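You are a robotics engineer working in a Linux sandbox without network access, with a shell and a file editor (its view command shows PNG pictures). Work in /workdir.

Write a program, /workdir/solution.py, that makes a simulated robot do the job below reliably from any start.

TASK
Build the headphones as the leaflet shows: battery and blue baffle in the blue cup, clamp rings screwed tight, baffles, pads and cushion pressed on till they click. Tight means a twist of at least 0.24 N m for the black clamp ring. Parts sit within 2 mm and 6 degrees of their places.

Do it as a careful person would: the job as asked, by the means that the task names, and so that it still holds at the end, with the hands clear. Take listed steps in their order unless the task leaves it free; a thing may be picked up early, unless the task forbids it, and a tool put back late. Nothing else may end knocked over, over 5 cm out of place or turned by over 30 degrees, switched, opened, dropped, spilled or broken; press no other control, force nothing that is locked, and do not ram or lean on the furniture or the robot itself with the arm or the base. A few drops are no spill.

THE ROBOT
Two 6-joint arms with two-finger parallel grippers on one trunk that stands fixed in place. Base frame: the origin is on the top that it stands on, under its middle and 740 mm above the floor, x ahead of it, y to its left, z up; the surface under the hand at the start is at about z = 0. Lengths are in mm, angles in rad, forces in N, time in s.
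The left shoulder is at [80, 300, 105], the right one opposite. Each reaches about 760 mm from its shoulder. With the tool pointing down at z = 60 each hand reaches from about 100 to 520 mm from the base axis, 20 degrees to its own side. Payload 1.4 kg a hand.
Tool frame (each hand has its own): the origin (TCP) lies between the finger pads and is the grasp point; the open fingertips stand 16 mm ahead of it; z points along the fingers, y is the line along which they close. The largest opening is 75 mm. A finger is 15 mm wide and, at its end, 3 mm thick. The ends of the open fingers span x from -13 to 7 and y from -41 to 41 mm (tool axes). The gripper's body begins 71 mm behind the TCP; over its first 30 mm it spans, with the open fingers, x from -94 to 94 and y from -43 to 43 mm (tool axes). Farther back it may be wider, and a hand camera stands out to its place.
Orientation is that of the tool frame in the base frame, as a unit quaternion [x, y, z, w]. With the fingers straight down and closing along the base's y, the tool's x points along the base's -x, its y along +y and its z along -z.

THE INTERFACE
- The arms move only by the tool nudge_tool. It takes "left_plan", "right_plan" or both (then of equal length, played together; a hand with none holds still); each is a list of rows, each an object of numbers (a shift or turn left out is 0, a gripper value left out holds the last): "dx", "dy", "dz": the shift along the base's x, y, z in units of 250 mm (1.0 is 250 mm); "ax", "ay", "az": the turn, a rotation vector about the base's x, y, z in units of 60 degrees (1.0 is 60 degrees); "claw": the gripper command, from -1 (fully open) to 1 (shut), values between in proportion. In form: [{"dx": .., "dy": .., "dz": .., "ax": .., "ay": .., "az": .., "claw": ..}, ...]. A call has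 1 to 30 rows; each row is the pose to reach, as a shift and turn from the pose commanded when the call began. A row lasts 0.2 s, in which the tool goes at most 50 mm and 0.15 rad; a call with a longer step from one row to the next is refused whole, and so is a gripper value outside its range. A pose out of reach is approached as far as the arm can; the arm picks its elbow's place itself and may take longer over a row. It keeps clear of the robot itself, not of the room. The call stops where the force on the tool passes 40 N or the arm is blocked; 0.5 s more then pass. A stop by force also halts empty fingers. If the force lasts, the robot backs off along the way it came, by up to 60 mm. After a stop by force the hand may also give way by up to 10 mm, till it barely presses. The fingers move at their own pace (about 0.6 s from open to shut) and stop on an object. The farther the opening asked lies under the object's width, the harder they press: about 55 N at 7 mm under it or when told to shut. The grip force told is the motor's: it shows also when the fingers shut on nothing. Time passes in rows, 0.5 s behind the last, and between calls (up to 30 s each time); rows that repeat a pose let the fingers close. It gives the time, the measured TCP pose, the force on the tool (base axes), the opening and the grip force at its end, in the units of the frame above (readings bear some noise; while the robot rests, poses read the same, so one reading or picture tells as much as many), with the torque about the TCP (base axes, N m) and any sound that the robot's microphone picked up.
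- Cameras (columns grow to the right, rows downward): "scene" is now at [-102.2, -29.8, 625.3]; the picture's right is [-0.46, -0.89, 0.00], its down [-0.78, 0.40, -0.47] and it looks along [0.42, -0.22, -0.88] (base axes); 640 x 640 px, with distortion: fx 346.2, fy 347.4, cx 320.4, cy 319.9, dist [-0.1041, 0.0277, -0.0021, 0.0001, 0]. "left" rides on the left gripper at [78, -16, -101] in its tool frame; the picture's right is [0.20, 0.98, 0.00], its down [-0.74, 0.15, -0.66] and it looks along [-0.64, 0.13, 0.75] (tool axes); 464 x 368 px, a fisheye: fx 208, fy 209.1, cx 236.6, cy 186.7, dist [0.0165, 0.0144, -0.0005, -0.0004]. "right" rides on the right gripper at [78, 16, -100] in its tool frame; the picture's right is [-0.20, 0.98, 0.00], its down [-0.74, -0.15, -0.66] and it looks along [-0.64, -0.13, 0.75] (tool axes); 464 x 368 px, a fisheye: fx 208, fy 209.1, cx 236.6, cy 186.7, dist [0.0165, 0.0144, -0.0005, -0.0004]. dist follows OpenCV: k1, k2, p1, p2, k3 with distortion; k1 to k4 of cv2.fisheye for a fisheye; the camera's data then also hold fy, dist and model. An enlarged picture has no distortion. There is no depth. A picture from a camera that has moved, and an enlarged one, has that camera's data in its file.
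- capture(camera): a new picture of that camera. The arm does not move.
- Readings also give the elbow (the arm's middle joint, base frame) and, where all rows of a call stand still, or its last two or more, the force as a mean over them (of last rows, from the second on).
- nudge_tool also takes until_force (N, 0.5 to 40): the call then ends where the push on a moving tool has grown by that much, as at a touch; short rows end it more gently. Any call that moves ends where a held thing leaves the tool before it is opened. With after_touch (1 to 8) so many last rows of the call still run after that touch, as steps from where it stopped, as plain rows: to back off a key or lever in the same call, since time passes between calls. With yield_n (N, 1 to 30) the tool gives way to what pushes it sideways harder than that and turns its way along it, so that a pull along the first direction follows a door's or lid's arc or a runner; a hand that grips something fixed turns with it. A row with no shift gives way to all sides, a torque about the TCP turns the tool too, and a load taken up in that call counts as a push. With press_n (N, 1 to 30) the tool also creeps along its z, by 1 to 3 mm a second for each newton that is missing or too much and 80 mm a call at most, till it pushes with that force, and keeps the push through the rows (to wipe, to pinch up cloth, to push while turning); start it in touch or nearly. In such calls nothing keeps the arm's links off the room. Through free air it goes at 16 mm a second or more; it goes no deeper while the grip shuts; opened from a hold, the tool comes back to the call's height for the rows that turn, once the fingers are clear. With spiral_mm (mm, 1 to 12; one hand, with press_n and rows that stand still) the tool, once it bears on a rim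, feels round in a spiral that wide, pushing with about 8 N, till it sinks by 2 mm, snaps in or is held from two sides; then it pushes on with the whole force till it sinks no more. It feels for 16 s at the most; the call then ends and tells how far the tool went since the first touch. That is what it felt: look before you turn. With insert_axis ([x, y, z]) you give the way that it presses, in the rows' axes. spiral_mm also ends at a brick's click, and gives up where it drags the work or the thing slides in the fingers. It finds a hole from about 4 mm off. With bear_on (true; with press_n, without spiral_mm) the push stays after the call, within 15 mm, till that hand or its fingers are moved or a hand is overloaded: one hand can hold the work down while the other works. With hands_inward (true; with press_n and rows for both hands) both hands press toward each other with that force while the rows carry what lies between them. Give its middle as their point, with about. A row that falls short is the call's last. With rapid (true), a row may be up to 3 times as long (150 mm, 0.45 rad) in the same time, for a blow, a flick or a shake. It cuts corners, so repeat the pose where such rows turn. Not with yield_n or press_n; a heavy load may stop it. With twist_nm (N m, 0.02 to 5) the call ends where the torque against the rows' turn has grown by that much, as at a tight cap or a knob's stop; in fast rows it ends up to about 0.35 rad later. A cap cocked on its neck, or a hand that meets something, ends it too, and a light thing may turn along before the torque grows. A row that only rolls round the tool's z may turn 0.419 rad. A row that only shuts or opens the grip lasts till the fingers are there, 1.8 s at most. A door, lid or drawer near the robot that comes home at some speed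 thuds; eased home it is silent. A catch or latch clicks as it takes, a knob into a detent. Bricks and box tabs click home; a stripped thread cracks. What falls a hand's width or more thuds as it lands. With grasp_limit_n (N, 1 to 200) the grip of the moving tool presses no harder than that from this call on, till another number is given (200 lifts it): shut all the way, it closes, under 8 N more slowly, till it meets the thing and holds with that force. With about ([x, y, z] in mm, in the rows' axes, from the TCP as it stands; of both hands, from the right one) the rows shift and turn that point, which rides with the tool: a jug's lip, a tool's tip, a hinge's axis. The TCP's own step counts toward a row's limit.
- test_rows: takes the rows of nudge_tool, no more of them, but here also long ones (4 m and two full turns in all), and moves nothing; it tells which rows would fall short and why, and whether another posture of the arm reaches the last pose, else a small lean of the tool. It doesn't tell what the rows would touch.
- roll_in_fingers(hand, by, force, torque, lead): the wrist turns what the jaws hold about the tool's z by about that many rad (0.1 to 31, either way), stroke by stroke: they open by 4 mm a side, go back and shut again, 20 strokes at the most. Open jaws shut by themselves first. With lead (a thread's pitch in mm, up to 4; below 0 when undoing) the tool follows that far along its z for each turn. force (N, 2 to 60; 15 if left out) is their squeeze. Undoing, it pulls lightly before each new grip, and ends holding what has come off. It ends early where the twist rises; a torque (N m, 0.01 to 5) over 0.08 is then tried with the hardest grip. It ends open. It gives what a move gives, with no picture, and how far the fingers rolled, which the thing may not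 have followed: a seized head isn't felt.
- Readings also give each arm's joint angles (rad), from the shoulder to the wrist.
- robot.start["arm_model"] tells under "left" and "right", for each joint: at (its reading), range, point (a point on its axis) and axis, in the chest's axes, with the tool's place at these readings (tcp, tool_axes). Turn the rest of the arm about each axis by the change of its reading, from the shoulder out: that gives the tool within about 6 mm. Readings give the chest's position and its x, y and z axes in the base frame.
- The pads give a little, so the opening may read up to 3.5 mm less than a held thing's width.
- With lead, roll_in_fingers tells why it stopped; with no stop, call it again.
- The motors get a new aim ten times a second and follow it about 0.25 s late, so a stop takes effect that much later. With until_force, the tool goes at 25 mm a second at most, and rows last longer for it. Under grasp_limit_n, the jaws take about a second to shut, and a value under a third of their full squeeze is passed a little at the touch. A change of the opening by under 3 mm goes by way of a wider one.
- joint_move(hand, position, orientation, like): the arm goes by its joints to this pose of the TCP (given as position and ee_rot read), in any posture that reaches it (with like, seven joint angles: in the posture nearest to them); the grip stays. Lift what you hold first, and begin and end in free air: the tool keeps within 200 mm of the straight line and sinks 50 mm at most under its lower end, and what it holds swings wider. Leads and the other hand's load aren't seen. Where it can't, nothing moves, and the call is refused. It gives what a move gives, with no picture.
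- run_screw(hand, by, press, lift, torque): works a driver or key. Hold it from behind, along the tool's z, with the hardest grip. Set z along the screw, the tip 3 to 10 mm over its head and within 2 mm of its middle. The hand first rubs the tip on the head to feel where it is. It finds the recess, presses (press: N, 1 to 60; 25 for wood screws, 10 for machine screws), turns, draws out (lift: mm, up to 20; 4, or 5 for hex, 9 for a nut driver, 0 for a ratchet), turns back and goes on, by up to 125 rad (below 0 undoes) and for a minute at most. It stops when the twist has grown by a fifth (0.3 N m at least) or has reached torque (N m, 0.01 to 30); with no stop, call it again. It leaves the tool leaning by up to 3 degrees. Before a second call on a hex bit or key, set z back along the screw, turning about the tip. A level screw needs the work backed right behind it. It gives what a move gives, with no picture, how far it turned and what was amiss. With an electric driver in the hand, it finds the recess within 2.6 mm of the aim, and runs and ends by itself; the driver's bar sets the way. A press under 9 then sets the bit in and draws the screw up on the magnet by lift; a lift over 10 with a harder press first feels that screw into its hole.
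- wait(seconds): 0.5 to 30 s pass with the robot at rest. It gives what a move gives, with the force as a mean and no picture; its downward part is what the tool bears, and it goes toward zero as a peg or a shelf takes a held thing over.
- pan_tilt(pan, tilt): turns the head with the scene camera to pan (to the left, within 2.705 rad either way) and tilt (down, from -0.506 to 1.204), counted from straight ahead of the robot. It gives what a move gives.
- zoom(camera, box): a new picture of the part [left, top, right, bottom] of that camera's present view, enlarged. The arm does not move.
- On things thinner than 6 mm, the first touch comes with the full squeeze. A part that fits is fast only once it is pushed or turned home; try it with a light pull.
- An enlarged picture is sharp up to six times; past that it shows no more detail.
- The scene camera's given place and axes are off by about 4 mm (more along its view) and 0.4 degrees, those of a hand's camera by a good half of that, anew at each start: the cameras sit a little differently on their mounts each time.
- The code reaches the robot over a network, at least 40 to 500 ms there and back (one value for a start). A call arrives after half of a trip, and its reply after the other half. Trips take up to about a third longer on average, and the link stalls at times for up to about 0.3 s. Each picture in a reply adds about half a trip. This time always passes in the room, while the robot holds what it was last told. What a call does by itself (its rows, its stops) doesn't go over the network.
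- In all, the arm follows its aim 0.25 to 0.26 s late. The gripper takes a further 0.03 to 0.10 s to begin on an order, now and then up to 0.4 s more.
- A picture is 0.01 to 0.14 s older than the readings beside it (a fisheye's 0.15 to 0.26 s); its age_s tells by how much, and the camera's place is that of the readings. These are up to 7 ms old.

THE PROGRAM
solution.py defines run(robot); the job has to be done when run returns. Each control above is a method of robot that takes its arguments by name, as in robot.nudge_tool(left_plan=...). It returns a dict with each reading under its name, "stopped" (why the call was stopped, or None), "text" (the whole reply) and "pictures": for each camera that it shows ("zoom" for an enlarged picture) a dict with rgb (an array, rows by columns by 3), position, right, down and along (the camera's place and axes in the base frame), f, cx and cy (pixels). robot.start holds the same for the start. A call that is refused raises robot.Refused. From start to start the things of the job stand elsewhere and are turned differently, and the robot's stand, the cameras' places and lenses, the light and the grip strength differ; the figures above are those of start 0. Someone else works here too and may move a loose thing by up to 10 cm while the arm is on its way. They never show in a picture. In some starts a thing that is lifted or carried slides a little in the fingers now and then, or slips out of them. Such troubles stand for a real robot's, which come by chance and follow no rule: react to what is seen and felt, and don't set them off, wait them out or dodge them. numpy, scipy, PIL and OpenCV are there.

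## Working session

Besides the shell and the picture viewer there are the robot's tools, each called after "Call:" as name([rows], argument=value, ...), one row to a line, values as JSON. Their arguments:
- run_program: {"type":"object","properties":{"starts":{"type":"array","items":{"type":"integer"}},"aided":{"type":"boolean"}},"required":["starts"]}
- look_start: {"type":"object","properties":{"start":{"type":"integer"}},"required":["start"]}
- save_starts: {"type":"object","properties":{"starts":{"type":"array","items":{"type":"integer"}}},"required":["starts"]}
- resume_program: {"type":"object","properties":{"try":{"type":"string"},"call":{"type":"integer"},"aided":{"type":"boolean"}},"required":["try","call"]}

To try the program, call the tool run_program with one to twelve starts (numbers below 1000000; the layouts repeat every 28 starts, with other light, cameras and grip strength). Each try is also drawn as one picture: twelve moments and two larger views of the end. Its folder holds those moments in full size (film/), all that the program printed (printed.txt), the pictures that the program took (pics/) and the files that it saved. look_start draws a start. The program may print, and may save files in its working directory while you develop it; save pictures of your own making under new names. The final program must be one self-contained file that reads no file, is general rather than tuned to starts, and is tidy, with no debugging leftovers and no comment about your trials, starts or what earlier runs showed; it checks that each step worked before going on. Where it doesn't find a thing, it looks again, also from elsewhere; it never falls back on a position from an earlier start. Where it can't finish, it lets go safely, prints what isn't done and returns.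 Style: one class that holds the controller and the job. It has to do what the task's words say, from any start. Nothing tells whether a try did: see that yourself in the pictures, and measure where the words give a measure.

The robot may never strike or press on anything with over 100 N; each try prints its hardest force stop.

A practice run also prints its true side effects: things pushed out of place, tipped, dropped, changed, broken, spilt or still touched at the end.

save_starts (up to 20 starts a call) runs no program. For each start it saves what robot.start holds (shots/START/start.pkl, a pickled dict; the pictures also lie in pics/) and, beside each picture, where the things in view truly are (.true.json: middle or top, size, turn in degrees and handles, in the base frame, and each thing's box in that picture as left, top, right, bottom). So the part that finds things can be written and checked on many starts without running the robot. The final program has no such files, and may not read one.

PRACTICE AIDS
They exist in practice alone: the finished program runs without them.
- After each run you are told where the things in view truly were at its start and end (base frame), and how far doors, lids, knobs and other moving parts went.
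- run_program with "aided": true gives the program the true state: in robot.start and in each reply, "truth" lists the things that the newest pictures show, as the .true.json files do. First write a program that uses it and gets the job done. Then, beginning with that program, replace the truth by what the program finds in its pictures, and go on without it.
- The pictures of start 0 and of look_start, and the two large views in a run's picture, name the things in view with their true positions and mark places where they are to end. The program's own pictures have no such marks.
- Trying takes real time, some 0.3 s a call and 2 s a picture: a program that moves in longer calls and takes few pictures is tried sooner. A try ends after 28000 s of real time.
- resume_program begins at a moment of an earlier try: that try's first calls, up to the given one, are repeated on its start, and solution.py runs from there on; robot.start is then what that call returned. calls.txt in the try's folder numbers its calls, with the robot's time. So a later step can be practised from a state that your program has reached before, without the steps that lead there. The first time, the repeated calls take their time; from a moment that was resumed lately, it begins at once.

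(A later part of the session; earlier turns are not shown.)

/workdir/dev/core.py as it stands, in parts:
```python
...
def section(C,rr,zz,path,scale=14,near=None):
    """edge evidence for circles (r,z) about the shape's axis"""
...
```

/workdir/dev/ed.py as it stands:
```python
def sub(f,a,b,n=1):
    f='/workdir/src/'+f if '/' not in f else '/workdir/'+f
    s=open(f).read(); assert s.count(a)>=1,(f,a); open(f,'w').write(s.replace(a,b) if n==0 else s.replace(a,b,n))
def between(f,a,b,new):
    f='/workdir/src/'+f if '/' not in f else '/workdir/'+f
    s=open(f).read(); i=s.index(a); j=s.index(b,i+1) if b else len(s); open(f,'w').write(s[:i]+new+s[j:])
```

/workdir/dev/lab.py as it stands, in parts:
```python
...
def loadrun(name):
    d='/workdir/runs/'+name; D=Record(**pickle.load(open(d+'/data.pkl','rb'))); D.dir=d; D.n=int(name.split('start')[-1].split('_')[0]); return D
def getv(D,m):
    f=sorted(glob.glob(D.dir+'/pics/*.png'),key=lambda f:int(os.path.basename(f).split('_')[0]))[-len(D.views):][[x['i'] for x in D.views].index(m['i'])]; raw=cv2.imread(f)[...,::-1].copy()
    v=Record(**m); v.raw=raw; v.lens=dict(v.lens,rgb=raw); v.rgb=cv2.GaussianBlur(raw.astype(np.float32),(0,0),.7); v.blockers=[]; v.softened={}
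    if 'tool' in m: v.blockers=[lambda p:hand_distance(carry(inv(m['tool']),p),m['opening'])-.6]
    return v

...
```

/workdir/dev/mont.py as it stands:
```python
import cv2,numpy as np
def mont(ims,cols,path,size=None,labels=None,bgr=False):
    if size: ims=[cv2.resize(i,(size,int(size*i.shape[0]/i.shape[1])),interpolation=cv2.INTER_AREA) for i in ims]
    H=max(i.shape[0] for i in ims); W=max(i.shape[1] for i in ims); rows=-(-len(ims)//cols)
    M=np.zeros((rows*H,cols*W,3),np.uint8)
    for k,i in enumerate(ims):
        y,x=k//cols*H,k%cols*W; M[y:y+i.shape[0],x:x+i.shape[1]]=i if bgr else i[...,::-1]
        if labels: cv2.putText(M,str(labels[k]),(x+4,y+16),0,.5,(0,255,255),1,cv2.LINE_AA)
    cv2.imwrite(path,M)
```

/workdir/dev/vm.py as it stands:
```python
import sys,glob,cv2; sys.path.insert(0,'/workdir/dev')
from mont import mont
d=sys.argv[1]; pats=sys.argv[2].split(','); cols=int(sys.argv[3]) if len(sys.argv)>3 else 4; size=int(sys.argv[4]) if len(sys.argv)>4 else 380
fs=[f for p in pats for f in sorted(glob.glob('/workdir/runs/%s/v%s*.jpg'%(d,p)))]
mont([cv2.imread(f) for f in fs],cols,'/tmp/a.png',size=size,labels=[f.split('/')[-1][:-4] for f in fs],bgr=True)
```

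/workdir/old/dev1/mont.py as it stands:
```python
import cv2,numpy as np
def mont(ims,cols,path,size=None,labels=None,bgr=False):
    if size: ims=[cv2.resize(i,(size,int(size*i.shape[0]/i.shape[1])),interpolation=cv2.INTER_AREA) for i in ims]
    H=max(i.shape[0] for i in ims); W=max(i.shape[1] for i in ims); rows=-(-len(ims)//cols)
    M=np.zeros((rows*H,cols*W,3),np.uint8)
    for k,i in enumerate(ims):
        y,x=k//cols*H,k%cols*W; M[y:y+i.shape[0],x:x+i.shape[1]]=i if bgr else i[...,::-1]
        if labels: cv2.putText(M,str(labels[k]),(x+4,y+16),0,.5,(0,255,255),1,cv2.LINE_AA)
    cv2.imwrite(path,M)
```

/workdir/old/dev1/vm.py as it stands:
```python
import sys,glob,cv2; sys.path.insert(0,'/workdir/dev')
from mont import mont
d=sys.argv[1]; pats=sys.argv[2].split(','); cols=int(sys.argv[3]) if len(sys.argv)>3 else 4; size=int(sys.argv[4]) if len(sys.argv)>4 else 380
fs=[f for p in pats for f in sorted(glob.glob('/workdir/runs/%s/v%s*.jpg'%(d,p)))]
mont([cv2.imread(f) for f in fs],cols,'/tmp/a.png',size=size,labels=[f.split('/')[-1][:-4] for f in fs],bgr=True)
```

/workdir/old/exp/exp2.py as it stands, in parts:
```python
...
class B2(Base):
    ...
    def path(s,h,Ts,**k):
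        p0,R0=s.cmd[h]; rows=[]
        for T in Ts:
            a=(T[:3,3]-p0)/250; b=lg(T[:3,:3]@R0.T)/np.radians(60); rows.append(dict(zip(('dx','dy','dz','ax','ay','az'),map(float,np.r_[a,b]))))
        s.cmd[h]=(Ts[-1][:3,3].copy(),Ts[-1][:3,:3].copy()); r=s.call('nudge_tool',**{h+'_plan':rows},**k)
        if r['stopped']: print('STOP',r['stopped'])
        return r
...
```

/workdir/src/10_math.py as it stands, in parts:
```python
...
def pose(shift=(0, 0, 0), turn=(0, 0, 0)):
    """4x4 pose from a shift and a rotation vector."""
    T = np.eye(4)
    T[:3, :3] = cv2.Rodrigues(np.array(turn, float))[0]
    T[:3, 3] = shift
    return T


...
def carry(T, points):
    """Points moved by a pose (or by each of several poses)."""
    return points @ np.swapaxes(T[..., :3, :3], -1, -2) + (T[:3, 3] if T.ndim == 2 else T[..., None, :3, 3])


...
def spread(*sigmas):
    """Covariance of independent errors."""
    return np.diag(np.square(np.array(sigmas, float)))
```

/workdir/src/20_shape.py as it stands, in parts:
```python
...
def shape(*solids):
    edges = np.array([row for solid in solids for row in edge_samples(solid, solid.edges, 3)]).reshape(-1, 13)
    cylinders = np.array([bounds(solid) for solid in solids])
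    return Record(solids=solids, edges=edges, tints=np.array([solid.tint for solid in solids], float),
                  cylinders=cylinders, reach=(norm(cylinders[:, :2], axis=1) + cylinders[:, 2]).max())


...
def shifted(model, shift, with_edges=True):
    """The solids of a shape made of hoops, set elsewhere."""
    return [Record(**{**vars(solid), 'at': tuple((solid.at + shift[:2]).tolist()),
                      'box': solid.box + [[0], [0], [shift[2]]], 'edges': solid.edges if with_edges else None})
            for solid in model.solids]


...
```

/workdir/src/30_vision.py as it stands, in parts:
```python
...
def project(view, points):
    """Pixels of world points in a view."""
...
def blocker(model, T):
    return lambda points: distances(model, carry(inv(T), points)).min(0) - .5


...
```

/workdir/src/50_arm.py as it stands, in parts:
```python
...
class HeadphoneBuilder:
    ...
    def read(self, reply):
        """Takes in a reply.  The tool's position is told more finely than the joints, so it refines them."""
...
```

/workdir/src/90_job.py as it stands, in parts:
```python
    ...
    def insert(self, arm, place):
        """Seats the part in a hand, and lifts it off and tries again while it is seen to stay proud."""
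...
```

Call:
run_program(starts=[46,48,47,36,41,53], aided=true)

```text
start 46: the program ran to its end; ended at 1333 s after 816 calls; force stops 0; side effects: none; picture: runs/026_start46/film.png
truly, at the start (base frame, mm): pouch battery middle [228.0, -85.0, 17.0], turned -86.0 degrees; radio module middle [116.0, -111.0, 5.0], turned 56.0 degrees; felt disc middle [178.0, -229.0, 12.0], turned -105.0 degrees; gold driver middle [276.0, 149.0, 20.0], turned 146.0 degrees; steel grille middle [308.0, 53.0, 19.0], turned -90.0 degrees; felt disc middle [436.0, -515.0, 16.0], turned 24.0 degrees; gold driver middle [134.0, -491.0, 8.0], turned 161.0 degrees; steel grille middle [308.0, -523.0, 19.0], turned -90.0 degrees; blue baffle middle [138.0, -9.0, 6.0], turned 54.0 degrees; black clamp ring middle [360.0, 147.0, 20.0], turned 139.0 degrees; brown ear pad middle [434.0, -45.0, 27.0], turned -90.0 degrees; red baffle middle [238.0, -634.0, 18.0], turned 163.0 degrees; black clamp ring middle [437.0, -607.0, 20.0], turned 82.0 degrees; brown ear pad middle [427.0, -412.0, 27.0], turned -1.0 degrees; headband cushion middle [499.0, -598.0, 28.0], turned 94.0 degrees; headphone frame middle [358.0, -235.0, 28.0], turned -90.0 degrees
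truly, at the end (base frame, mm): radio module middle [286.0, -302.0, 20.0], turned -90.0 degrees; felt disc middle [284.0, -170.0, 28.0], turned -15.0 degrees; gold driver middle [238.0, -75.0, 20.0], turned 132.0 degrees; steel grille middle [308.0, 53.0, 19.0], turned -90.0 degrees; gold driver middle [286.0, -302.0, 43.0], turned -65.0 degrees; steel grille middle [308.0, -523.0, 19.0], turned -90.0 degrees; blue baffle middle [286.0, -170.0, 40.0], turned 8.0 degrees; black clamp ring middle [360.0, 147.0, 20.0], turned 139.0 degrees; brown ear pad middle [434.0, -45.0, 27.0], turned -90.0 degrees; red baffle middle [286.0, -302.0, 40.0], turned -137.0 degrees; black clamp ring middle [437.0, -607.0, 20.0], turned 82.0 degrees; headband cushion middle [499.0, -598.0, 28.0], turned 95.0 degrees; headphone frame middle [356.0, -236.0, 28.0], turned -90.0 degrees; grey work board middle [350.0, -235.0, 16.0], turned -90.0 degrees
Gave up, as the driver is not where it was.  Not done: driver (blue), grille (blue), grille (red), ring (red), screw (red), ring (blue), screw (blue), pad (blue), pad (red), cushion (band)

start 48: the program ran to its end; ended at 883 s after 503 calls; force stops 0; side effects: hp grille0 is still touched; picture: runs/026_start48/film.png
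truly, at the start (base frame, mm): pouch battery middle [228.0, 115.0, 17.0], turned -86.0 degrees; radio module middle [111.0, -11.0, 5.0], turned 155.0 degrees; felt disc middle [232.0, 191.0, 16.0], turned -90.0 degrees; gold driver middle [144.0, 96.0, 8.0], turned 135.0 degrees; steel grille middle [308.0, 253.0, 19.0], turned -90.0 degrees; felt disc middle [360.0, -450.0, 11.0], turned 141.0 degrees; steel grille middle [308.0, -323.0, 19.0], turned -90.0 degrees; blue baffle middle [318.0, 153.0, 18.0], turned -90.0 degrees; black clamp ring middle [248.0, 342.0, 20.0], turned -85.0 degrees; brown ear pad middle [434.0, 155.0, 27.0], turned -90.0 degrees; red baffle middle [318.0, -223.0, 18.0], turned -90.0 degrees; black clamp ring middle [388.0, -367.0, 20.0], turned -115.0 degrees; brown ear pad middle [425.0, -239.0, 27.0], turned 0.0 degrees; headband cushion middle [472.0, -372.0, 28.0], turned 118.0 degrees; headphone frame middle [358.0, -35.0, 28.0], turned -90.0 degrees; grey work board middle [350.0, -35.0, 16.0], turned -90.0 degrees
truly, at the end (base frame, mm): steel grille middle [309.0, 252.0, 43.0], turned -90.0 degrees; steel grille middle [308.0, -323.0, 19.0], turned -90.0 degrees; blue baffle middle [286.0, 30.0, 40.0], turned -104.0 degrees; black clamp ring middle [248.0, 342.0, 20.0], turned -85.0 degrees; brown ear pad middle [434.0, 155.0, 27.0], turned -90.0 degrees; black clamp ring middle [388.0, -367.0, 20.0], turned -115.0 degrees; headband cushion middle [472.0, -372.0, 28.0], turned 118.0 degrees; headphone frame middle [356.0, -36.0, 28.0], turned -90.0 degrees; grey work board middle [350.0, -35.0, 16.0], turned -90.0 degrees; headphone leaflet middle [630.0, -26.0, 133.0], turned -90.0 degrees

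start 47: the program ran to its end; ended at 279 s after 188 calls; force stops 0; side effects: none; picture: runs/026_start47/film.png
truly, at the start (base frame, mm): pouch battery middle [228.0, -85.0, 17.0], turned -86.0 degrees; radio module middle [142.0, -162.0, 5.0], turned 52.0 degrees; felt disc middle [136.0, 97.0, 4.0], turned 0.0 degrees; gold driver middle [199.0, -1.0, 20.0], turned 87.0 degrees; steel grille middle [308.0, 53.0, 19.0], turned -90.0 degrees; felt disc middle [204.0, -506.0, 16.0], turned 178.0 degrees; gold driver middle [131.0, -526.0, 8.0], turned -146.0 degrees; steel grille middle [308.0, -523.0, 19.0], turned -90.0 degrees; blue baffle middle [318.0, -47.0, 18.0], turned -90.0 degrees; black clamp ring middle [368.0, 146.0, 20.0], turned -38.0 degrees; brown ear pad middle [443.0, -33.0, 27.0], turned 83.0 degrees; red baffle middle [431.0, -426.0, 18.0], turned -19.0 degrees; black clamp ring middle [134.0, -423.0, 8.0], turned 3.0 degrees; brown ear pad middle [311.0, -634.0, 27.0], turned -98.0 degrees; headband cushion middle [460.0, -545.0, 28.0], turned 52.0 degrees; headphone frame middle [358.0, -235.0, 28.0], turned -90.0 degrees
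truly, at the end (base frame, mm): pouch battery middle [287.0, -169.0, 20.0], turned -90.0 degrees; radio module middle [287.0, -301.0, 20.0], turned 90.0 degrees; felt disc middle [286.0, -170.0, 28.0], turned -75.0 degrees; felt disc middle [287.0, -302.0, 28.0], turned -167.0 degrees; gold driver middle [131.0, -526.0, 8.0], turned -146.0 degrees; steel grille middle [308.0, -523.0, 19.0], turned -90.0 degrees; red baffle middle [431.0, -426.0, 18.0], turned -19.0 degrees; black clamp ring middle [134.0, -423.0, 8.0], turned 3.0 degrees; brown ear pad middle [311.0, -634.0, 27.0], turned -98.0 degrees; headband cushion middle [460.0, -545.0, 28.0], turned 52.0 degrees; headphone frame middle [357.0, -235.0, 28.0], turned -90.0 degrees; grey work board middle [350.0, -235.0, 16.0], turned -90.0 degrees
Gave up, as no way to bring the felt to its place.  Not done: felt (blue), blue baffle (blue), red baffle (red), driver (red), driver (blue), grille (blue), grille (red), ring (red), screw (red), ring (blue), screw (blue), pad (blue), pad (red), cushion (band)

start 36: the program ran to its end; ended at 563 s after 373 calls; force stops 0; side effects: hp grille0 is still touched; picture: runs/026_start36/film.png
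truly, at the start (base frame, mm): pouch battery middle [228.0, 115.0, 17.0], turned -86.0 degrees; radio module middle [456.0, -254.0, 17.0], turned 54.0 degrees; felt disc middle [421.0, 356.0, 16.0], turned -112.0 degrees; gold driver middle [334.0, 344.0, 20.0], turned 81.0 degrees; steel grille middle [308.0, 253.0, 19.0], turned -90.0 degrees; felt disc middle [369.0, -449.0, 11.0], turned -161.0 degrees; gold driver middle [170.0, -159.0, 8.0], turned -12.0 degrees; steel grille middle [308.0, -323.0, 19.0], turned -90.0 degrees; blue baffle middle [105.0, 118.0, 6.0], turned -100.0 degrees; black clamp ring middle [440.0, 124.0, 20.0], turned -76.0 degrees; brown ear pad middle [482.0, 242.0, 27.0], turned -4.0 degrees; red baffle middle [318.0, -223.0, 18.0], turned -90.0 degrees; black clamp ring middle [280.0, -397.0, 20.0], turned -39.0 degrees; brown ear pad middle [568.0, -365.0, 15.0], turned -134.0 degrees; headband cushion middle [474.0, -353.0, 28.0], turned -90.0 degrees; headphone frame middle [358.0, -35.0, 28.0], turned -90.0 degrees
truly, at the end (base frame, mm): pouch battery middle [286.0, 32.0, 20.0], turned -90.0 degrees; steel grille middle [309.0, 254.0, 41.0], turned -91.0 degrees; gold driver middle [286.0, -100.0, 43.0], turned -72.0 degrees; steel grille middle [308.0, -323.0, 19.0], turned -90.0 degrees; blue baffle middle [286.0, 32.0, 40.0], turned -25.0 degrees; black clamp ring middle [440.0, 124.0, 20.0], turned -76.0 degrees; brown ear pad middle [482.0, 242.0, 27.0], turned -4.0 degrees; red baffle middle [286.0, -100.0, 40.0], turned -60.0 degrees; black clamp ring middle [280.0, -397.0, 20.0], turned -39.0 degrees; brown ear pad middle [568.0, -365.0, 15.0], turned -134.0 degrees; headband cushion middle [474.0, -353.0,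 28.0], turned -90.0 degrees; headphone frame middle [356.0, -34.0, 28.0], turned -90.0 degrees; grey work board middle [350.0, -35.0, 16.0], turned -90.0 degrees; headphone leaflet middle [623.0, -69.0, 133.0], turned -90.0 degrees

start 41: the program ran to its end; ended at 1099 s after 685 calls; force stops 0; side effects: hp grille0 is still touched; picture: runs/026_start41/film.png
truly, at the start (base frame, mm): pouch battery middle [228.0, 215.0, 17.0], turned -86.0 degrees; radio module middle [140.0, 129.0, 5.0], turned -147.0 degrees; felt disc middle [419.0, 453.0, 16.0], turned 153.0 degrees; steel grille middle [308.0, 353.0, 19.0], turned -90.0 degrees; felt disc middle [276.0, -128.0, 16.0], turned 148.0 degrees; gold driver middle [168.0, 32.0, 8.0], turned -15.0 degrees; steel grille middle [308.0, -223.0, 19.0], turned -90.0 degrees; blue baffle middle [318.0, 253.0, 18.0], turned -90.0 degrees; black clamp ring middle [158.0, 208.0, 8.0], turned 53.0 degrees; brown ear pad middle [434.0, 255.0, 27.0], turned -90.0 degrees; red baffle middle [596.0, -258.0, 6.0], turned -63.0 degrees; black clamp ring middle [174.0, -131.0, 15.0], turned 45.0 degrees; brown ear pad middle [434.0, -125.0, 27.0], turned -90.0 degrees; headband cushion middle [441.0, -294.0, 28.0], turned -100.0 degrees; headphone frame middle [358.0, 65.0, 28.0], turned -90.0 degrees; grey work board middle [350.0, 65.0, 16.0], turned -90.0 degrees
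truly, at the end (base frame, mm): pouch battery middle [287.0, 129.0, 20.0], turned -91.0 degrees; radio module middle [287.0, -2.0, 20.0], turned -90.0 degrees; felt disc middle [286.0, 130.0, 28.0], turned 123.0 degrees; gold driver middle [287.0, 130.0, 43.0], turned 169.0 degrees; steel grille middle [309.0, 354.0, 41.0], turned -90.0 degrees; felt disc middle [287.0, -4.0, 28.0], turned -168.0 degrees; gold driver middle [286.0, -3.0, 43.0], turned -76.0 degrees; steel grille middle [308.0, -223.0, 19.0], turned -90.0 degrees; blue baffle middle [287.0, 129.0, 40.0], turned -106.0 degrees; black clamp ring middle [158.0, 208.0, 8.0], turned 53.0 degrees; brown ear pad middle [434.0, 255.0, 27.0], turned -90.0 degrees; red baffle middle [286.0, -3.0, 40.0], turned -18.0 degrees; black clamp ring middle [174.0, -131.0, 15.0], turned 45.0 degrees; brown ear pad middle [434.0, -125.0, 27.0], turned -90.0 degrees; headband cushion middle [441.0, -294.0, 28.0], turned -100.0 degrees; headphone frame middle [357.0, 63.0, 28.0], turned -90.0 degrees

start 53: the program ran to its end; ended at 914 s after 549 calls; force stops 0; side effects: hp grille0 is still touched; picture: runs/026_start53/film.png
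truly, at the start (base frame, mm): pouch battery middle [228.0, 315.0, 17.0], turned -86.0 degrees; radio module middle [143.0, 38.0, 5.0], turned 129.0 degrees; felt disc middle [100.0, 153.0, 4.0], turned -40.0 degrees; gold driver middle [204.0, 518.0, 20.0], turned 28.0 degrees; steel grille middle [308.0, 453.0, 19.0], turned -90.0 degrees; felt disc middle [378.0, -253.0, 10.0], turned -71.0 degrees; gold driver middle [461.0, -151.0, 20.0], turned -109.0 degrees; steel grille middle [308.0, -123.0, 19.0], turned -90.0 degrees; blue baffle middle [318.0, 353.0, 18.0], turned -90.0 degrees; black clamp ring middle [427.0, 452.0, 20.0], turned 120.0 degrees; brown ear pad middle [434.0, 355.0, 27.0], turned -90.0 degrees; red baffle middle [87.0, -126.0, 6.0], turned 142.0 degrees; black clamp ring middle [249.0, -214.0, 20.0], turned -77.0 degrees; brown ear pad middle [431.0, -9.0, 27.0], turned -91.0 degrees; headband cushion middle [569.0, -123.0, 16.0], turned 11.0 degrees; headphone frame middle [358.0, 165.0, 28.0], turned -90.0 degrees
truly, at the end (base frame, mm): steel grille middle [309.0, 454.0, 40.0], turned -90.0 degrees; steel grille middle [308.0, -123.0, 19.0], turned -90.0 degrees; blue baffle middle [287.0, 230.0, 40.0], turned -119.0 degrees; black clamp ring middle [427.0, 452.0, 20.0], turned 120.0 degrees; brown ear pad middle [434.0, 355.0, 27.0], turned -90.0 degrees; black clamp ring middle [249.0, -214.0, 20.0], turned -77.0 degrees; brown ear pad middle [431.0, -9.0, 27.0], turned -91.0 degrees; headphone frame middle [357.0, 165.0, 28.0], turned -89.0 degrees; grey work board middle [350.0, 165.0, 16.0], turned -90.0 degrees; headphone leaflet middle [625.0, 165.0, 133.0], turned -90.0 degrees
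```

```bash
cd /workdir; dev/lg 026_start36 ' fix .* True\|option\| held' 170
```

```text
[0 0] STEP prepare cpu 0
[5 3] frame [357.69 -42.28] 0.03 0.91
[12 12] frame [357.07 -42.59] 0.03 0.90
[15 18] fingers left True [3.13 -0.71 1.85] 0.76
[28 41] fingers right True [2.39 0.98 -2.27] 0.84
[46 60] survey 7 views; missing {} []
[47 72] STEP assemble battery blue cpu 13
[51 79] see FAILED battery [227.53 106.92 16.95] [([304, 143, 17], 0)]
[51 79] SETBACK the battery is not where it was ['approach', 'approach', 'see']
[56 86] see battery left 0.85 [0.9 4.8 -0.7 1.1 1.9 1.3] tilt 2 dz -0.8
[58 88] see battery left 0.82 [-0.7 0.2 -1.5 -0.4 -0.2 -0.1] tilt 2 dz -1.6
[65 95] off [0.6 -0.8 16.3 0.1 -0.3 0.2]
[67 97] off [-0.8 0.4 7.9 0.1 0.3 0.1]
[69 104] off [-2.6 2.1 4.4 -0.2 0.7 0.1]
[71 105] off [0.1 -0.6 8.4 -0.2 0.2 -0.1]
[73 112] SLID 0.88 [-0.6 0.1 0.6 -0.5 2.4 -0.4]
[73 112] off [-0.6 0.5 0.9 0.4 2.8 0.7]
[78 118] EXAMINE battery True 0.88 [-0.4 0.3 0.4 -0.1 2.7 0.1] [([288, 31, 20], 0)]
[79 119] STEP assemble module red cpu 16
[84 128] see module right 0.92 [-0 -1.1 -3 -1.6 0.9 0.4] tilt 1 dz -3.1
[86 130] see module right 0.84 [0.2 0.7 0.1 0.1 -0.5 -0 ] tilt 1 dz -2.9
[94 139] off [-1.5 -1.9 14.7 0.3 0.1 0 ]
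[96 140] off [-1.1 -0.6 8 0.2 0.1 0.1]
[98 147] off [0.2 0.2 -0.2 0 -0.2 -0.2]
[103 153] EXAMINE module True 0.45 [0.7 0 -0.6 0 2.2 -0.3] [([288, -101, 20], 0)]
[104 154] STEP assemble felt red cpu 17
[107 159] see felt right 0.93 [-4.6 -5 -1.5 0.6 0.1 0 ] tilt 20 dz -1.5
[109 161] see felt right 0.92 [-0.5 -0.4 -1.6 -0.1 0 0 ] tilt 20 dz -1.6
[117 175] off [-1.2 -0.6 18.4 -0.1 0.4 0 ]
[119 177] off [-1.7 -0.5 11.4 -0.1 0.4 0 ]
[121 184] off [0.2 -1.5 -0.3 -0.4 -0.1 0 ]
[126 189] EXAMINE felt True 0.86 [0.4 -1.5 -0.4 -0 -0.4 -0 ] [([288, -103, 28], 0)]
[127 191] STEP assemble felt blue cpu 18
[133 202] see felt left 0.95 [-3 6.8 -3.1 0.5 -0.6 -0 ] tilt 1 dz -2.8
[135 204] see felt left 0.94 [-0 2.1 -3.5 0.7 0.1 -0 ] tilt 1 dz -3.6
[142 215] off [-1.3 0.8 16.6 0.2 0.5 0 ]
[144 216] off [-0.9 -0.1 11.9 0 0.2 -0 ]
[146 223] SLID 0.81 [-1.7 0.7 0.2 -0.2 6.6 -0 ]
[146 223] off [1.3 0.1 -0.4 7.1 -0.5 -0 ]
[151 228] EXAMINE felt False 0.76 [1.1 -0.2 -2.1 5.6 1.2 -0 ] [([288, 33, 28], 0)]
[151 228] SETBACK the felt does not sit in its place []
[156 233] see felt left 0.75 [2.8 -0.9 0.3 0.1 1.8 0.2] tilt 6 dz 8.0
[162 251] see felt right 0.68 [-4.9 5.1 2.1 -5.3 -3.2 -0 ] tilt 0 dz 12.3
[168 269] see felt left 0.82 [2.8 -3.9 -0.7 -0.3 0 -0 ] tilt 0 dz 11.7
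[170 270] see felt left 0.79 [0.1 0.4 -0.2 -0.1 0.1 0 ] tilt 0 dz 11.5
[177 277] off [-2.3 3 17.2 0.4 0.2 0 ]
[179 279] off [-1.2 1.1 10.9 0.4 0.4 -0 ]
[181 286] off [-0.5 1.4 -0 0.5 0.1 0 ]
[186 291] EXAMINE felt True 0.75 [-0.5 1.1 -0.4 0 -0.2 0 ] [([286, 33, 28], 0)]
[187 292] STEP assemble blue baffle blue cpu 21
[190 296] see blue baffle left 0.83 [-3.3 -1.9 1.7 -0 -0 0 ] tilt 0 dz 1.7
[192 298] see blue baffle left 0.80 [-0.7 0.3 1.7 0 -0.1 0 ] tilt 0 dz 1.8
[200 308] off [-0.1 -2.8 22.2 -0.1 0.2 -0 ]
[202 310] off [-0.8 1 13.4 0.2 0.3 0 ]
[203 317] ! nudge_tool None {'heard': 'snap'}
[208 322] EXAMINE blue baffle True 0.85 [0.1 -0.1 -0.3 -0.3 0.2 0 ] [([286, 32, 40], 0)]
[209 323] STEP assemble red baffle red cpu 22
[214 335] see red baffle right 0.85 [-2.2 -1.6 -2.1 -1 -0.9 0 ] tilt 1 dz -1.9
[216 336] see red baffle right 0.76 [-0.5 -0.3 -2.6 -0.4 0.2 -0 ] tilt 1 dz -2.8
[225 346] off [1.4 -0.7 21.1 0.2 -0.1 -0 ]
[227 348] off [-1.2 -0.9 12.3 -0.2 0.1 0 ]
[228 355] ! nudge_tool None {'heard': 'snap'}
[233 360] EXAMINE red baffle True 0.81 [0.2 0.1 -0.5 0.2 -0.4 0 ] [([286, -100, 40], 0)]
[234 362] STEP assemble driver red cpu 23
[237 365] see driver right 0.64 [0.6 -3.1 -1.6 0.4 -0.7 0 ] tilt 0 dz 4.6
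[239 367] see driver right 0.51 [0.8 -0.3 -2 -1.4 -1 0 ] tilt 2 dz 2.2
[248 378] off [-0.1 0.6 15.6 -0 -0.1 -0 ]
[250 380] off [-1 -0.6 8.4 -0.2 0.1 0 ]
[252 387] off [-1.7 -1.3 2 0 0.2 -0 ]
[254 388] off [0.5 0.7 8.1 -0 0.1 -0 ]
[256 395] off [-2 -1.2 2 -0 0.3 0 ]
[258 397] off [0.3 0.8 8.1 0.1 0.1 0 ]
[260 404] off [-2.7 -2.3 4.5 -0.1 0.1 0 ]
[262 406] off [0.5 0.7 8.4 -0.1 0.2 0 ]
[264 412] off [-1.7 -1.2 2.1 0.1 0.3 -0 ]
[273 424] SETBACK a part does not go into its place []
[278 428] see driver right 0.66 [-0.1 0.1 1.5 -0.3 0.7 -0 ] tilt 1 dz 3.3
[280 429] see driver right 0.67 [0.4 -0.2 -2.6 0.2 -0.4 0 ] tilt 0 dz 0.8
[287 437] off [-0.2 -1.1 14 -0.1 0.1 -0 ]
[289 438] off [-0.5 -0.6 8.3 -0.1 0.2 -0 ]
[291 445] off [-1 -0.2 1.1 -0.1 0.2 0 ]
[296 451] EXAMINE driver True 0.62 [-1.6 -0.6 0.8 -0.8 1.8 0 ] [([286, -100, 43], 0)]
[297 452] STEP assemble driver blue cpu 27
[302 461] see driver left 0.66 [-3.8 5.6 1.6 0 2 0 ] tilt 1 dz 1.8
[304 463] see driver left 0.70 [-0.7 2 1.6 -0.1 0.3 0 ] tilt 1 dz 1.6
[311 473] off [-0.6 -0.2 15 -0.1 0.1 0 ]
[313 474] off [-0.8 0.5 8 -0.1 0 0 ]
[315 481] off [-1.3 1 1.8 0.2 0.2 -0 ]
[317 483] off [0.1 -0.1 7.8 0.1 -0.1 -0 ]
[319 490] off [-1.3 1.5 1.8 0.2 0.3 -0 ]
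[321 492] off [0.8 -0.6 8.5 -0 -0.1 0 ]
[323 498] off [-1.8 1.4 1.8 0.2 0.1 0 ]
[325 500] off [0.1 -0.8 9.1 0 -0.1 -0 ]
[327 507] off [-1.4 1.6 1.8 0.2 0.2 0 ]
[336 519] SETBACK a part does not go into its place []
[341 523] see driver left 0.64 [-0.3 -0.8 0.8 0.2 -0 -0 ] tilt 0 dz 3.7
[343 524] see driver left 0.70 [0.2 0.2 -1.3 0 -0.4 -0 ] tilt 0 dz 2.4
[351 533] off [0.5 1.4 14 0.1 -0 -0 ]
[353 534] off [-0.4 1.3 8.7 0.1 0 -0 ]
[355 541] off [-1 1.3 1.2 0.3 -0.1 -0 ]
[360 547] EXAMINE driver True 0.62 [-1.3 1.4 0.7 0.9 1.6 0 ] [([286, 33, 43], 0)]
[361 549] STEP assemble grille blue cpu 31
[364 552] see grille left 0.90 [-1.7 5 -1.6 0.4 -0.4 -0 ] tilt 1 dz -1.4
[366 553] see grille left 0.94 [-1 0.1 -0.8 0.4 -0 -0 ] tilt 1 dz -0.8
[372 560] super().attempt(act,*a)
 ~~~~~~~~~~~~~~~^^^^^^^^
 File "SRC", line 1436, in attempt
 return action(*arguments)
 File "/workdir/dev/lab.py", line 60, in act
 try: return action(*a)
 ~~~~~~^^^^
 File "SRC", line 1354, in assemble
 self.insert(arm, place)
 ~~~~~~~~~~~^^^^^^^^^^^^
 File "SRC", line 1316, in insert
 self.bring(arm, self.place_pose(place) @ kind.seat, kind.entry + 12)
 ~~~~~~~~~~^^^^^^^^^^^^^^^^^^^^^^^^^^^^^^^^^^^^^^^^^^^^^^^^^^^^^^^^^^
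 File "SRC", line 1277, in bring
 self.travel(self.ranked(arm, poses, self.strain(arm, poses, rise, arm.width + 3, arm.part, True), rise))
 ~~~~~~~~~~~^^^^^^^^^^^^^^^^^^^^^^^^^^^^^^^^^^^^^^^^^^^^^^^^^^^^^^^^^^^^^^^^^^^^^^^^^^^^^^^^^^^^^^^^^^^^^
 File "SRC", line 919, in travel
 path = self.plan(arm, backed_off(choice.pose, choice.rise), choice.pose)
 File "SRC", line 897, in plan
 path = self.route(arm, goal, pull)
 File "SRC", line 871, in route
 body = np.vstack([body, carry(arm.held, arm.part.kind.skin[::len(arm.part.kind.skin) // 80])])
 ~~~~~~~~~~~~~~~~~~^^^^^^^^^^^^^^^^^^^^^^^^^^^^^^^^^
ValueError: slice step cannot be zero

[372 560] END cpu 32 [('grille', 'blue')]
```

```bash
cd /workdir && grep -h "EXAMINE" runs/026*/log.txt | sed 's/\.0,/,/g; s/\.0)/)/g; s/\.0]/]/g; s/  */ /g; s/\. / /g; s/\[ /[/g' | cut -d' ' -f4- | sort | cut -c1-110; grep -h SETBACK runs/026*/log.txt | cut -d' ' -f4- | sort | uniq -c; python3 dev/vm.py 026_start36 237,239,252,296,302,304,355,360 4 380
```

```text
battery True 0.72 [-0 -0 0.3 -0.4 -2 -1.3] [([288, -169, 20], 0)]
battery True 0.76 [0.8 -1.1 -2 -3.1 -1.1 0.9] [([288, 131, 20], 0)]
battery True 0.80 [0 -0.4 0.9 -1 -2.4 -1.5] [([288, -169, 20], 0)]
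battery True 0.88 [-0.4 0.3 0.4 -0.1 2.7 0.1] [([288, 31, 20], 0)]
battery True 1.00 [0.2 -0.1 -0.7 -1.6 -0.5 -0.3] [([288, 31, 20], 0)]
battery True 1.00 [0.5 -0.1 -0.2 -1.2 -0.3 -1 ] [([289, 230, 20], 0)]
blue baffle True 0.80 [0.1 -0 -0.2 0.1 -0 0 ] [([286, -169, 40], 0)]
blue baffle True 0.81 [0.3 -0.1 -0.5 -0.1 -0.5 0 ] [([288, 132, 40], 0)]
blue baffle True 0.83 [0.1 -0 -0.2 -0.1 0 0 ] [([286, 229, 40], 0)]
blue baffle True 0.84 [0.2 -0.2 -0.5 -0.3 -0.2 -0 ] [([286, 30, 40], 0)]
blue baffle True 0.85 [0.1 -0.1 -0.3 -0.3 0.2 0 ] [([286, 32, 40], 0)]
driver False 0.54 [-2 0.9 0.8 0.6 1.6 -0 ] [([288, 98, 43], 0)]
driver False 0.55 [-2 0.8 0.8 0.3 2 0 ] [([288, 97, 43], 0)]
driver False 0.59 [-1.9 1.2 0.5 1.1 1.4 0 ] [([288, 97, 43], 0)]
driver False 0.60 [-0.2 2 0.9 2 0.6 0 ] [([288, 98, 43], 0)]
driver False 0.62 [-2 0.6 0.7 0.3 1.8 0 ] [([286, -301, 43], 0)]
driver False 0.66 [-0.9 1 2.1 -0.5 -0.3 -0 ] [([286, -2, 43], 0)]
driver True 0.57 [-1.4 0.6 0.6 0.7 1.5 0 ] [([288, 98, 43], 0)]
driver True 0.60 [-1.7 -1.1 0.6 -0.7 1.5 0 ] [([286, -102, 43], 0)]
driver True 0.60 [-1.8 0.4 1.2 -0.1 2.6 -0 ] [([287, 230, 43], 0)]
driver True 0.62 [-1.3 1.4 0.7 0.9 1.6 0 ] [([286, 33, 43], 0)]
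driver True 0.62 [-1.6 -0.6 0.8 -0.8 1.8 0 ] [([286, -100, 43], 0)]
driver True 0.62 [-1.6 0.9 0.6 0.9 1.6 -0 ] [([286, 30, 43], 0)]
driver True 0.62 [-2 -0 0.9 -0 2 0 ] [([286, -302, 43], 0)]
driver True 0.63 [-1.7 -0.3 0.8 -0.1 1.6 0 ] [([286, -3, 43], 0)]
driver True 0.64 [-1.2 0.8 0.1 0.2 0.9 -0 ] [([287, 130, 43], 0)]
felt False 0.66 [1.4 -1.2 -0.7 1.5 6.6 0 ] [([286, -170, 28], 0)]
felt False 0.76 [1.1 -0.2 -2.1 5.6 1.2 -0 ] [([288, 33, 28], 0)]
felt False 0.85 [1.8 -1.3 -0.3 -0.7 -0.2 -0 ] [([288, -169, 28], 0)]
felt True 0.75 [-0.5 1.1 -0.4 0 -0.2 0 ] [([286, 33, 28], 0)]
felt True 0.78 [-2 -0.1 -0.2 0 -0.2 0 ] [([284, -169, 28], 0)]
felt True 0.81 [-1.4 1.4 0.4 0 0.3 0 ] [([287, 133, 28], 0)]
felt True 0.81 [0.4 1 0.3 0.9 -0 0 ] [([287, 31, 28], 0)]
felt True 0.86 [0.4 -1.5 -0.4 -0 -0.4 -0 ] [([288, -103, 28], 0)]
felt True 0.87 [0.2 -1.5 0.2 0.2 0.4 -0 ] [([288, -3, 28], 0)]
felt True 0.91 [-0.2 -0.9 0.5 0.1 -0.3 0 ] [([287, -301, 28], 0)]
felt True 0.91 [-1.2 0.3 0.1 -0.5 0.4 0 ] [([286, -301, 28], 0)]
felt True 0.91 [0.6 -1.7 -0 0.1 0.3 0 ] [([289, 96, 28], 0)]
felt True 0.93 [-1.7 0.4 -0.2 0.1 0.4 0 ] [([285, 230, 28], 0)]
felt True 0.95 [0.1 -1.5 -0.3 -0.1 -0 0 ] [([286, -104, 28], 0)]
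module True 0.45 [0.7 0 -0.6 0 2.2 -0.3] [([288, -101, 20], 0)]
module True 0.46 [0.3 0.1 -0.3 0.1 1 0.2] [([288, 98, 20], 0)]
module True 0.56 [0.6 0.3 -0.6 0 1.6 -0.3] [([288, -102, 20], 0)]
module True 0.69 [0 0.3 -0.2 0.1 1 0.1] [([287, -300, 20], 0)]
module True 0.70 [0.2 0.1 -0.7 0 1.3 -0.4] [([287, -301, 20], 0)]
module True 0.73 [0.6 -0.3 -0.8 -0.1 -0.3 -0.6] [([289, -1, 20], 0)]
red baffle True 0.81 [0.2 0.1 -0.5 0.2 -0.4 0 ] [([286, -100, 40], 0)]
red baffle True 0.84 [-0.1 0 -0.1 0.2 0.2 0 ] [([288, 97, 40], 0)]
red baffle True 0.85 [0.2 -0.1 -0.4 -0.1 -0.3 -0 ] [([286, -301, 40], 0)]
red baffle True 0.85 [0.2 0.2 -0.5 0.3 -0.2 -0 ] [([287, -3, 40], 0)]
red baffle True 0.85 [0.3 0.2 -0.5 0.2 -0.5 0 ] [([286, -102, 40], 0)]
     25 a part does not go into its place []
      1 no sure grip on the felt ['approach']
      2 no way for the arm to get there ['insert', 'bring']
      6 no way to bring the felt to its place ['approach', 'approach']
      1 the battery is not where it was ['approach', 'approach', 'see']
      6 the driver does not sit in its place []
      1 the driver is not in the fingers ['pick', 'pick']
      1 the driver is not where it was ['approach', 'approach', 'see']
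      2 the driver is not where it was ['pick', 'pick', 'see']
      3 the felt does not sit in its place []
      3 the module is not where it was ['approach', 'approach', 'see']
```

View /tmp/a.png

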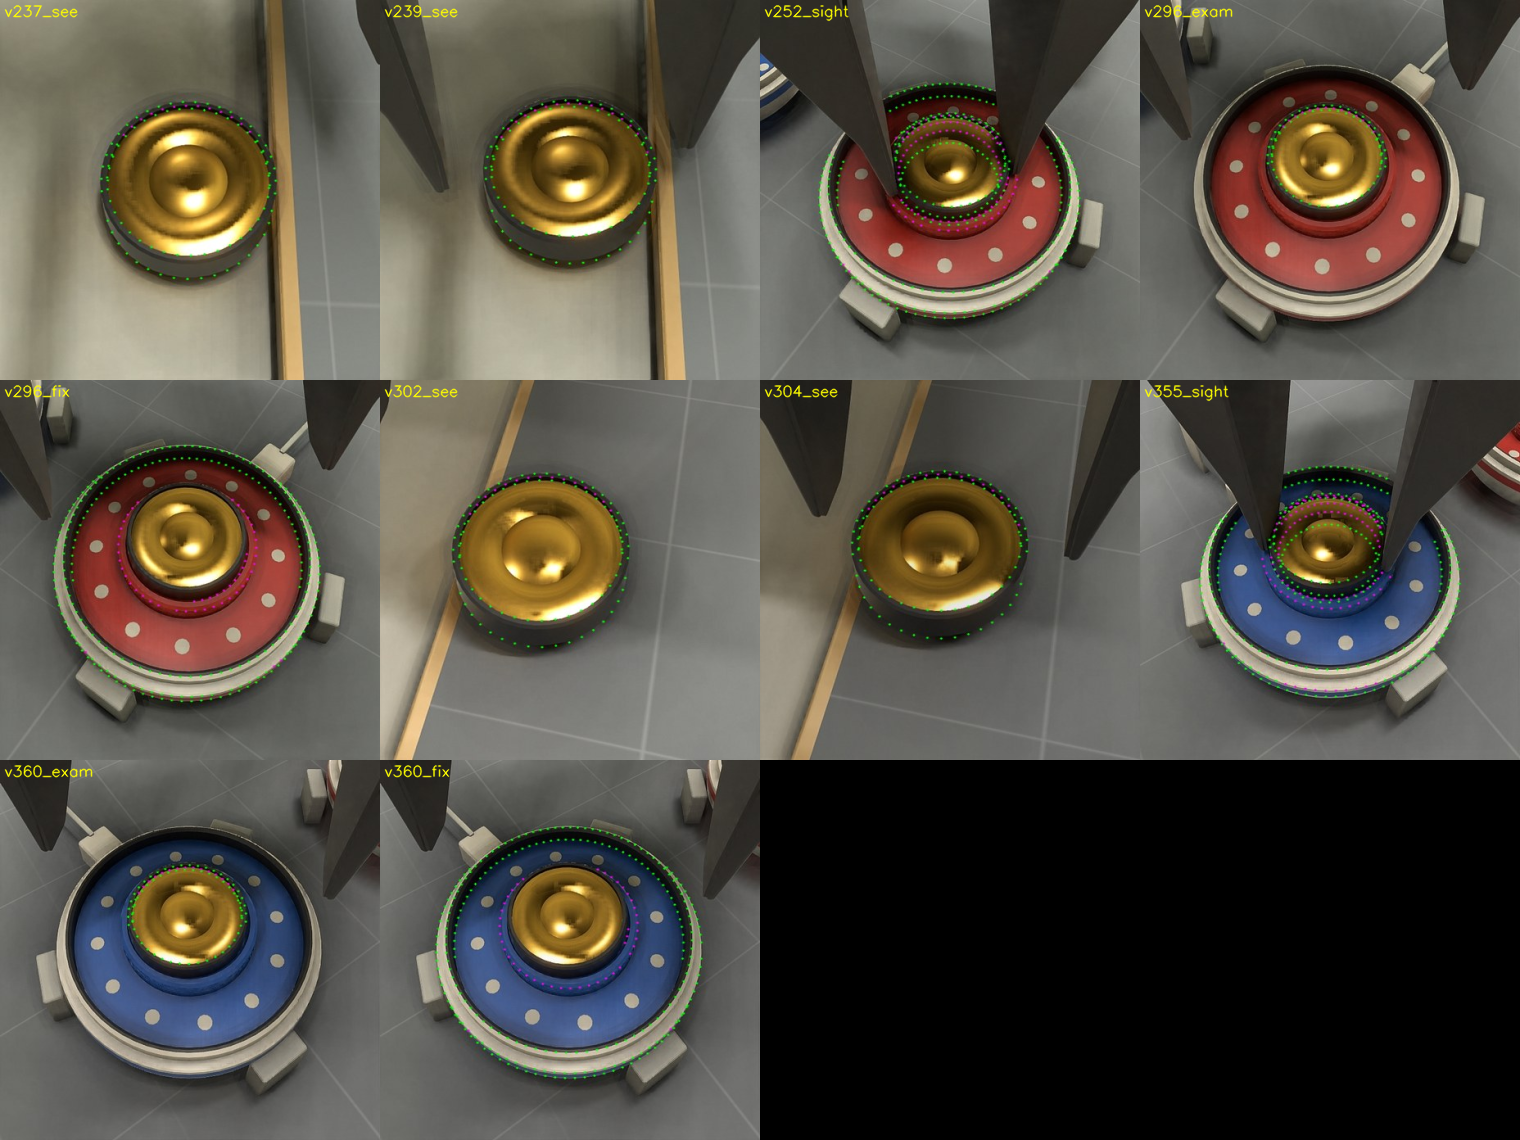

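```bash
cd /workdir && cat > dev/seated.py <<'E'
from lab import *
import re
def exam_views(pattern,name):
    """examine views of a part with the pose of its place (v.P) fitted"""
    C=[]
    for d in sorted(glob.glob('/workdir/runs/'+pattern)):
        D=loadrun(os.path.basename(d)); L=open(d+'/log.txt').read().split('\n')
        for k,l in enumerate(L):
            if 'EXAMINE '+name in l:
                i=int(l[1:].split()[0]); place=L[k-1].split()[3]; m=[m for m in D.views if m['i']==i][0]; v=getv(D,m)
                x,y,a=m['error'][30:]; P=D.board@pose((x,y,0),(0,0,a))@PLACES[place]; K=KINDS[name]
                model=BARE[place]
                if K.seat[2,3]>22.5: b=KINDS[place+' baffle']; model=shape(*model.solids,*shifted(b.model,b.seat[:3,3]))
                v.blockers.append(blocker(K.model,P@K.seat)); f=fit(v,model,P,spread(2,2,2,.01,.01,1e-4)); v.blockers[-1]=blocker(model,f.pose)
                v.P=f.pose; v.T=f.pose@K.seat; v.n=D.n; v.place=place; v.line=l; v.cup=model; C.append(v)
    return C
E
cat > /tmp/a.py <<'E'
import sys; sys.path.insert(0,'/workdir/dev')
from seated import *
C=exam_views('026*','driver')
section(C,np.arange(4,27,.1),np.arange(4,21,.1),'/tmp/s.png',scale=30)
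ims=[]
for v in C[0],C[3]:
    c=project(v,carry(v.T,np.array([0,0,12.]))).round().astype(int); ims.append(cv2.resize(v.raw[c[1]-75:c[1]+75,c[0]-75:c[0]+75][::-1,::-1,::-1],(510,510),interpolation=cv2.INTER_CUBIC))
cv2.imwrite('/tmp/a.png',np.hstack([cv2.imread('/tmp/s.png')[:510]]+ims)); print(C[0].raw.shape)
E
python3 /tmp/a.py
```

```text
Traceback (most recent call last):
  File "/tmp/a.py", line 4, in <module>
    section(C,np.arange(4,27,.1),np.arange(4,21,.1),'/tmp/s.png',scale=30)
    ~~~~~~~^^^^^^^^^^^^^^^^^^^^^^^^^^^^^^^^^^^^^^^^^^^^^^^^^^^^^^^^^^^^^^^
  File "/workdir/dev/core.py", line 83, in section
    d=norm(sample(v.rgb,u+.6*n)-sample(v.rgb,u-.6*n),axis=-1); S+=np.sqrt(np.minimum(d,40)).mean(-1)
           ~~~~~~^^^^^^^^^^^^^^
  File "SRC", line 384, in sample
    values = cv2.remap(image, flat[..., 0], flat[..., 1], cv2.INTER_LINEAR, borderMode=cv2.BORDER_REPLICATE)
cv2.error: OpenCV(4.12.0) /io/opencv/modules/imgproc/src/imgwarp.cpp:1713: error: (-215:Assertion failed) dst.cols < SHRT_MAX && dst.rows < SHRT_MAX && src.cols < SHRT_MAX && src.rows < SHRT_MAX in function 'remap'
```

View /tmp/a.png

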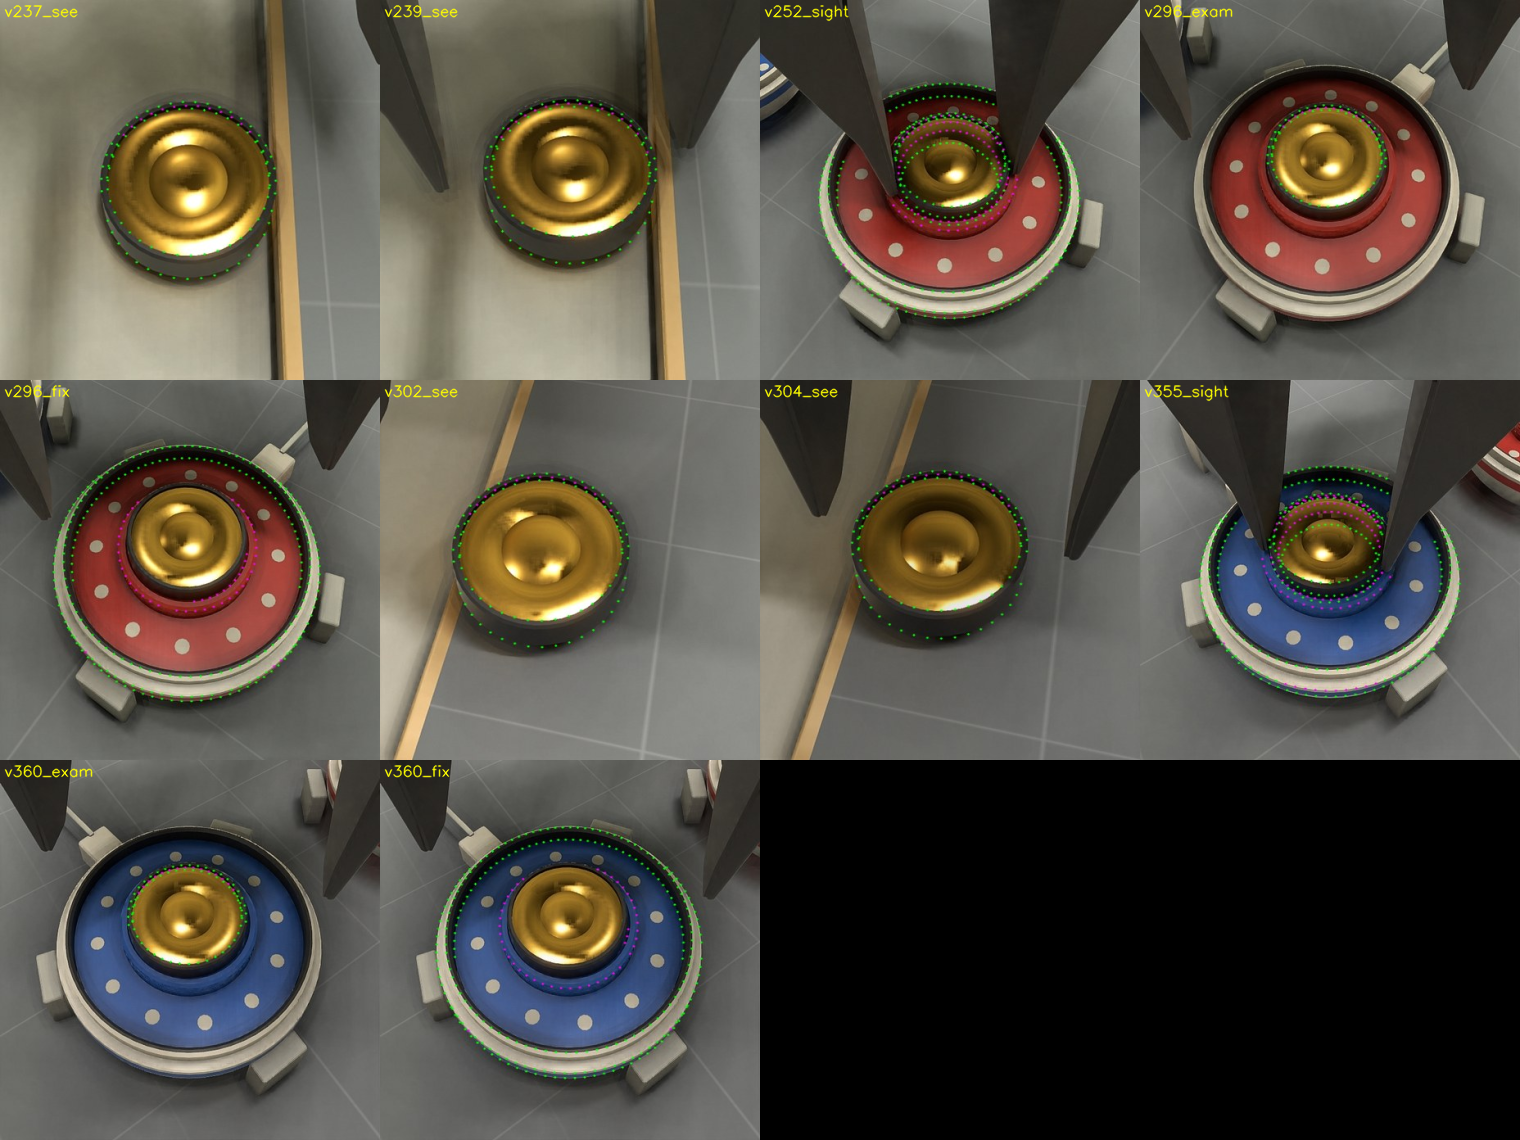

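```bash
cd /workdir && rm -f /tmp/a.png && sed -i 's/np.arange(4,27,.1),np.arange(4,21,.1)/np.arange(13,26,.1),np.arange(4,21,.1)/' /tmp/a.py && python3 /tmp/a.py
```

```text
(464, 464, 3)
```

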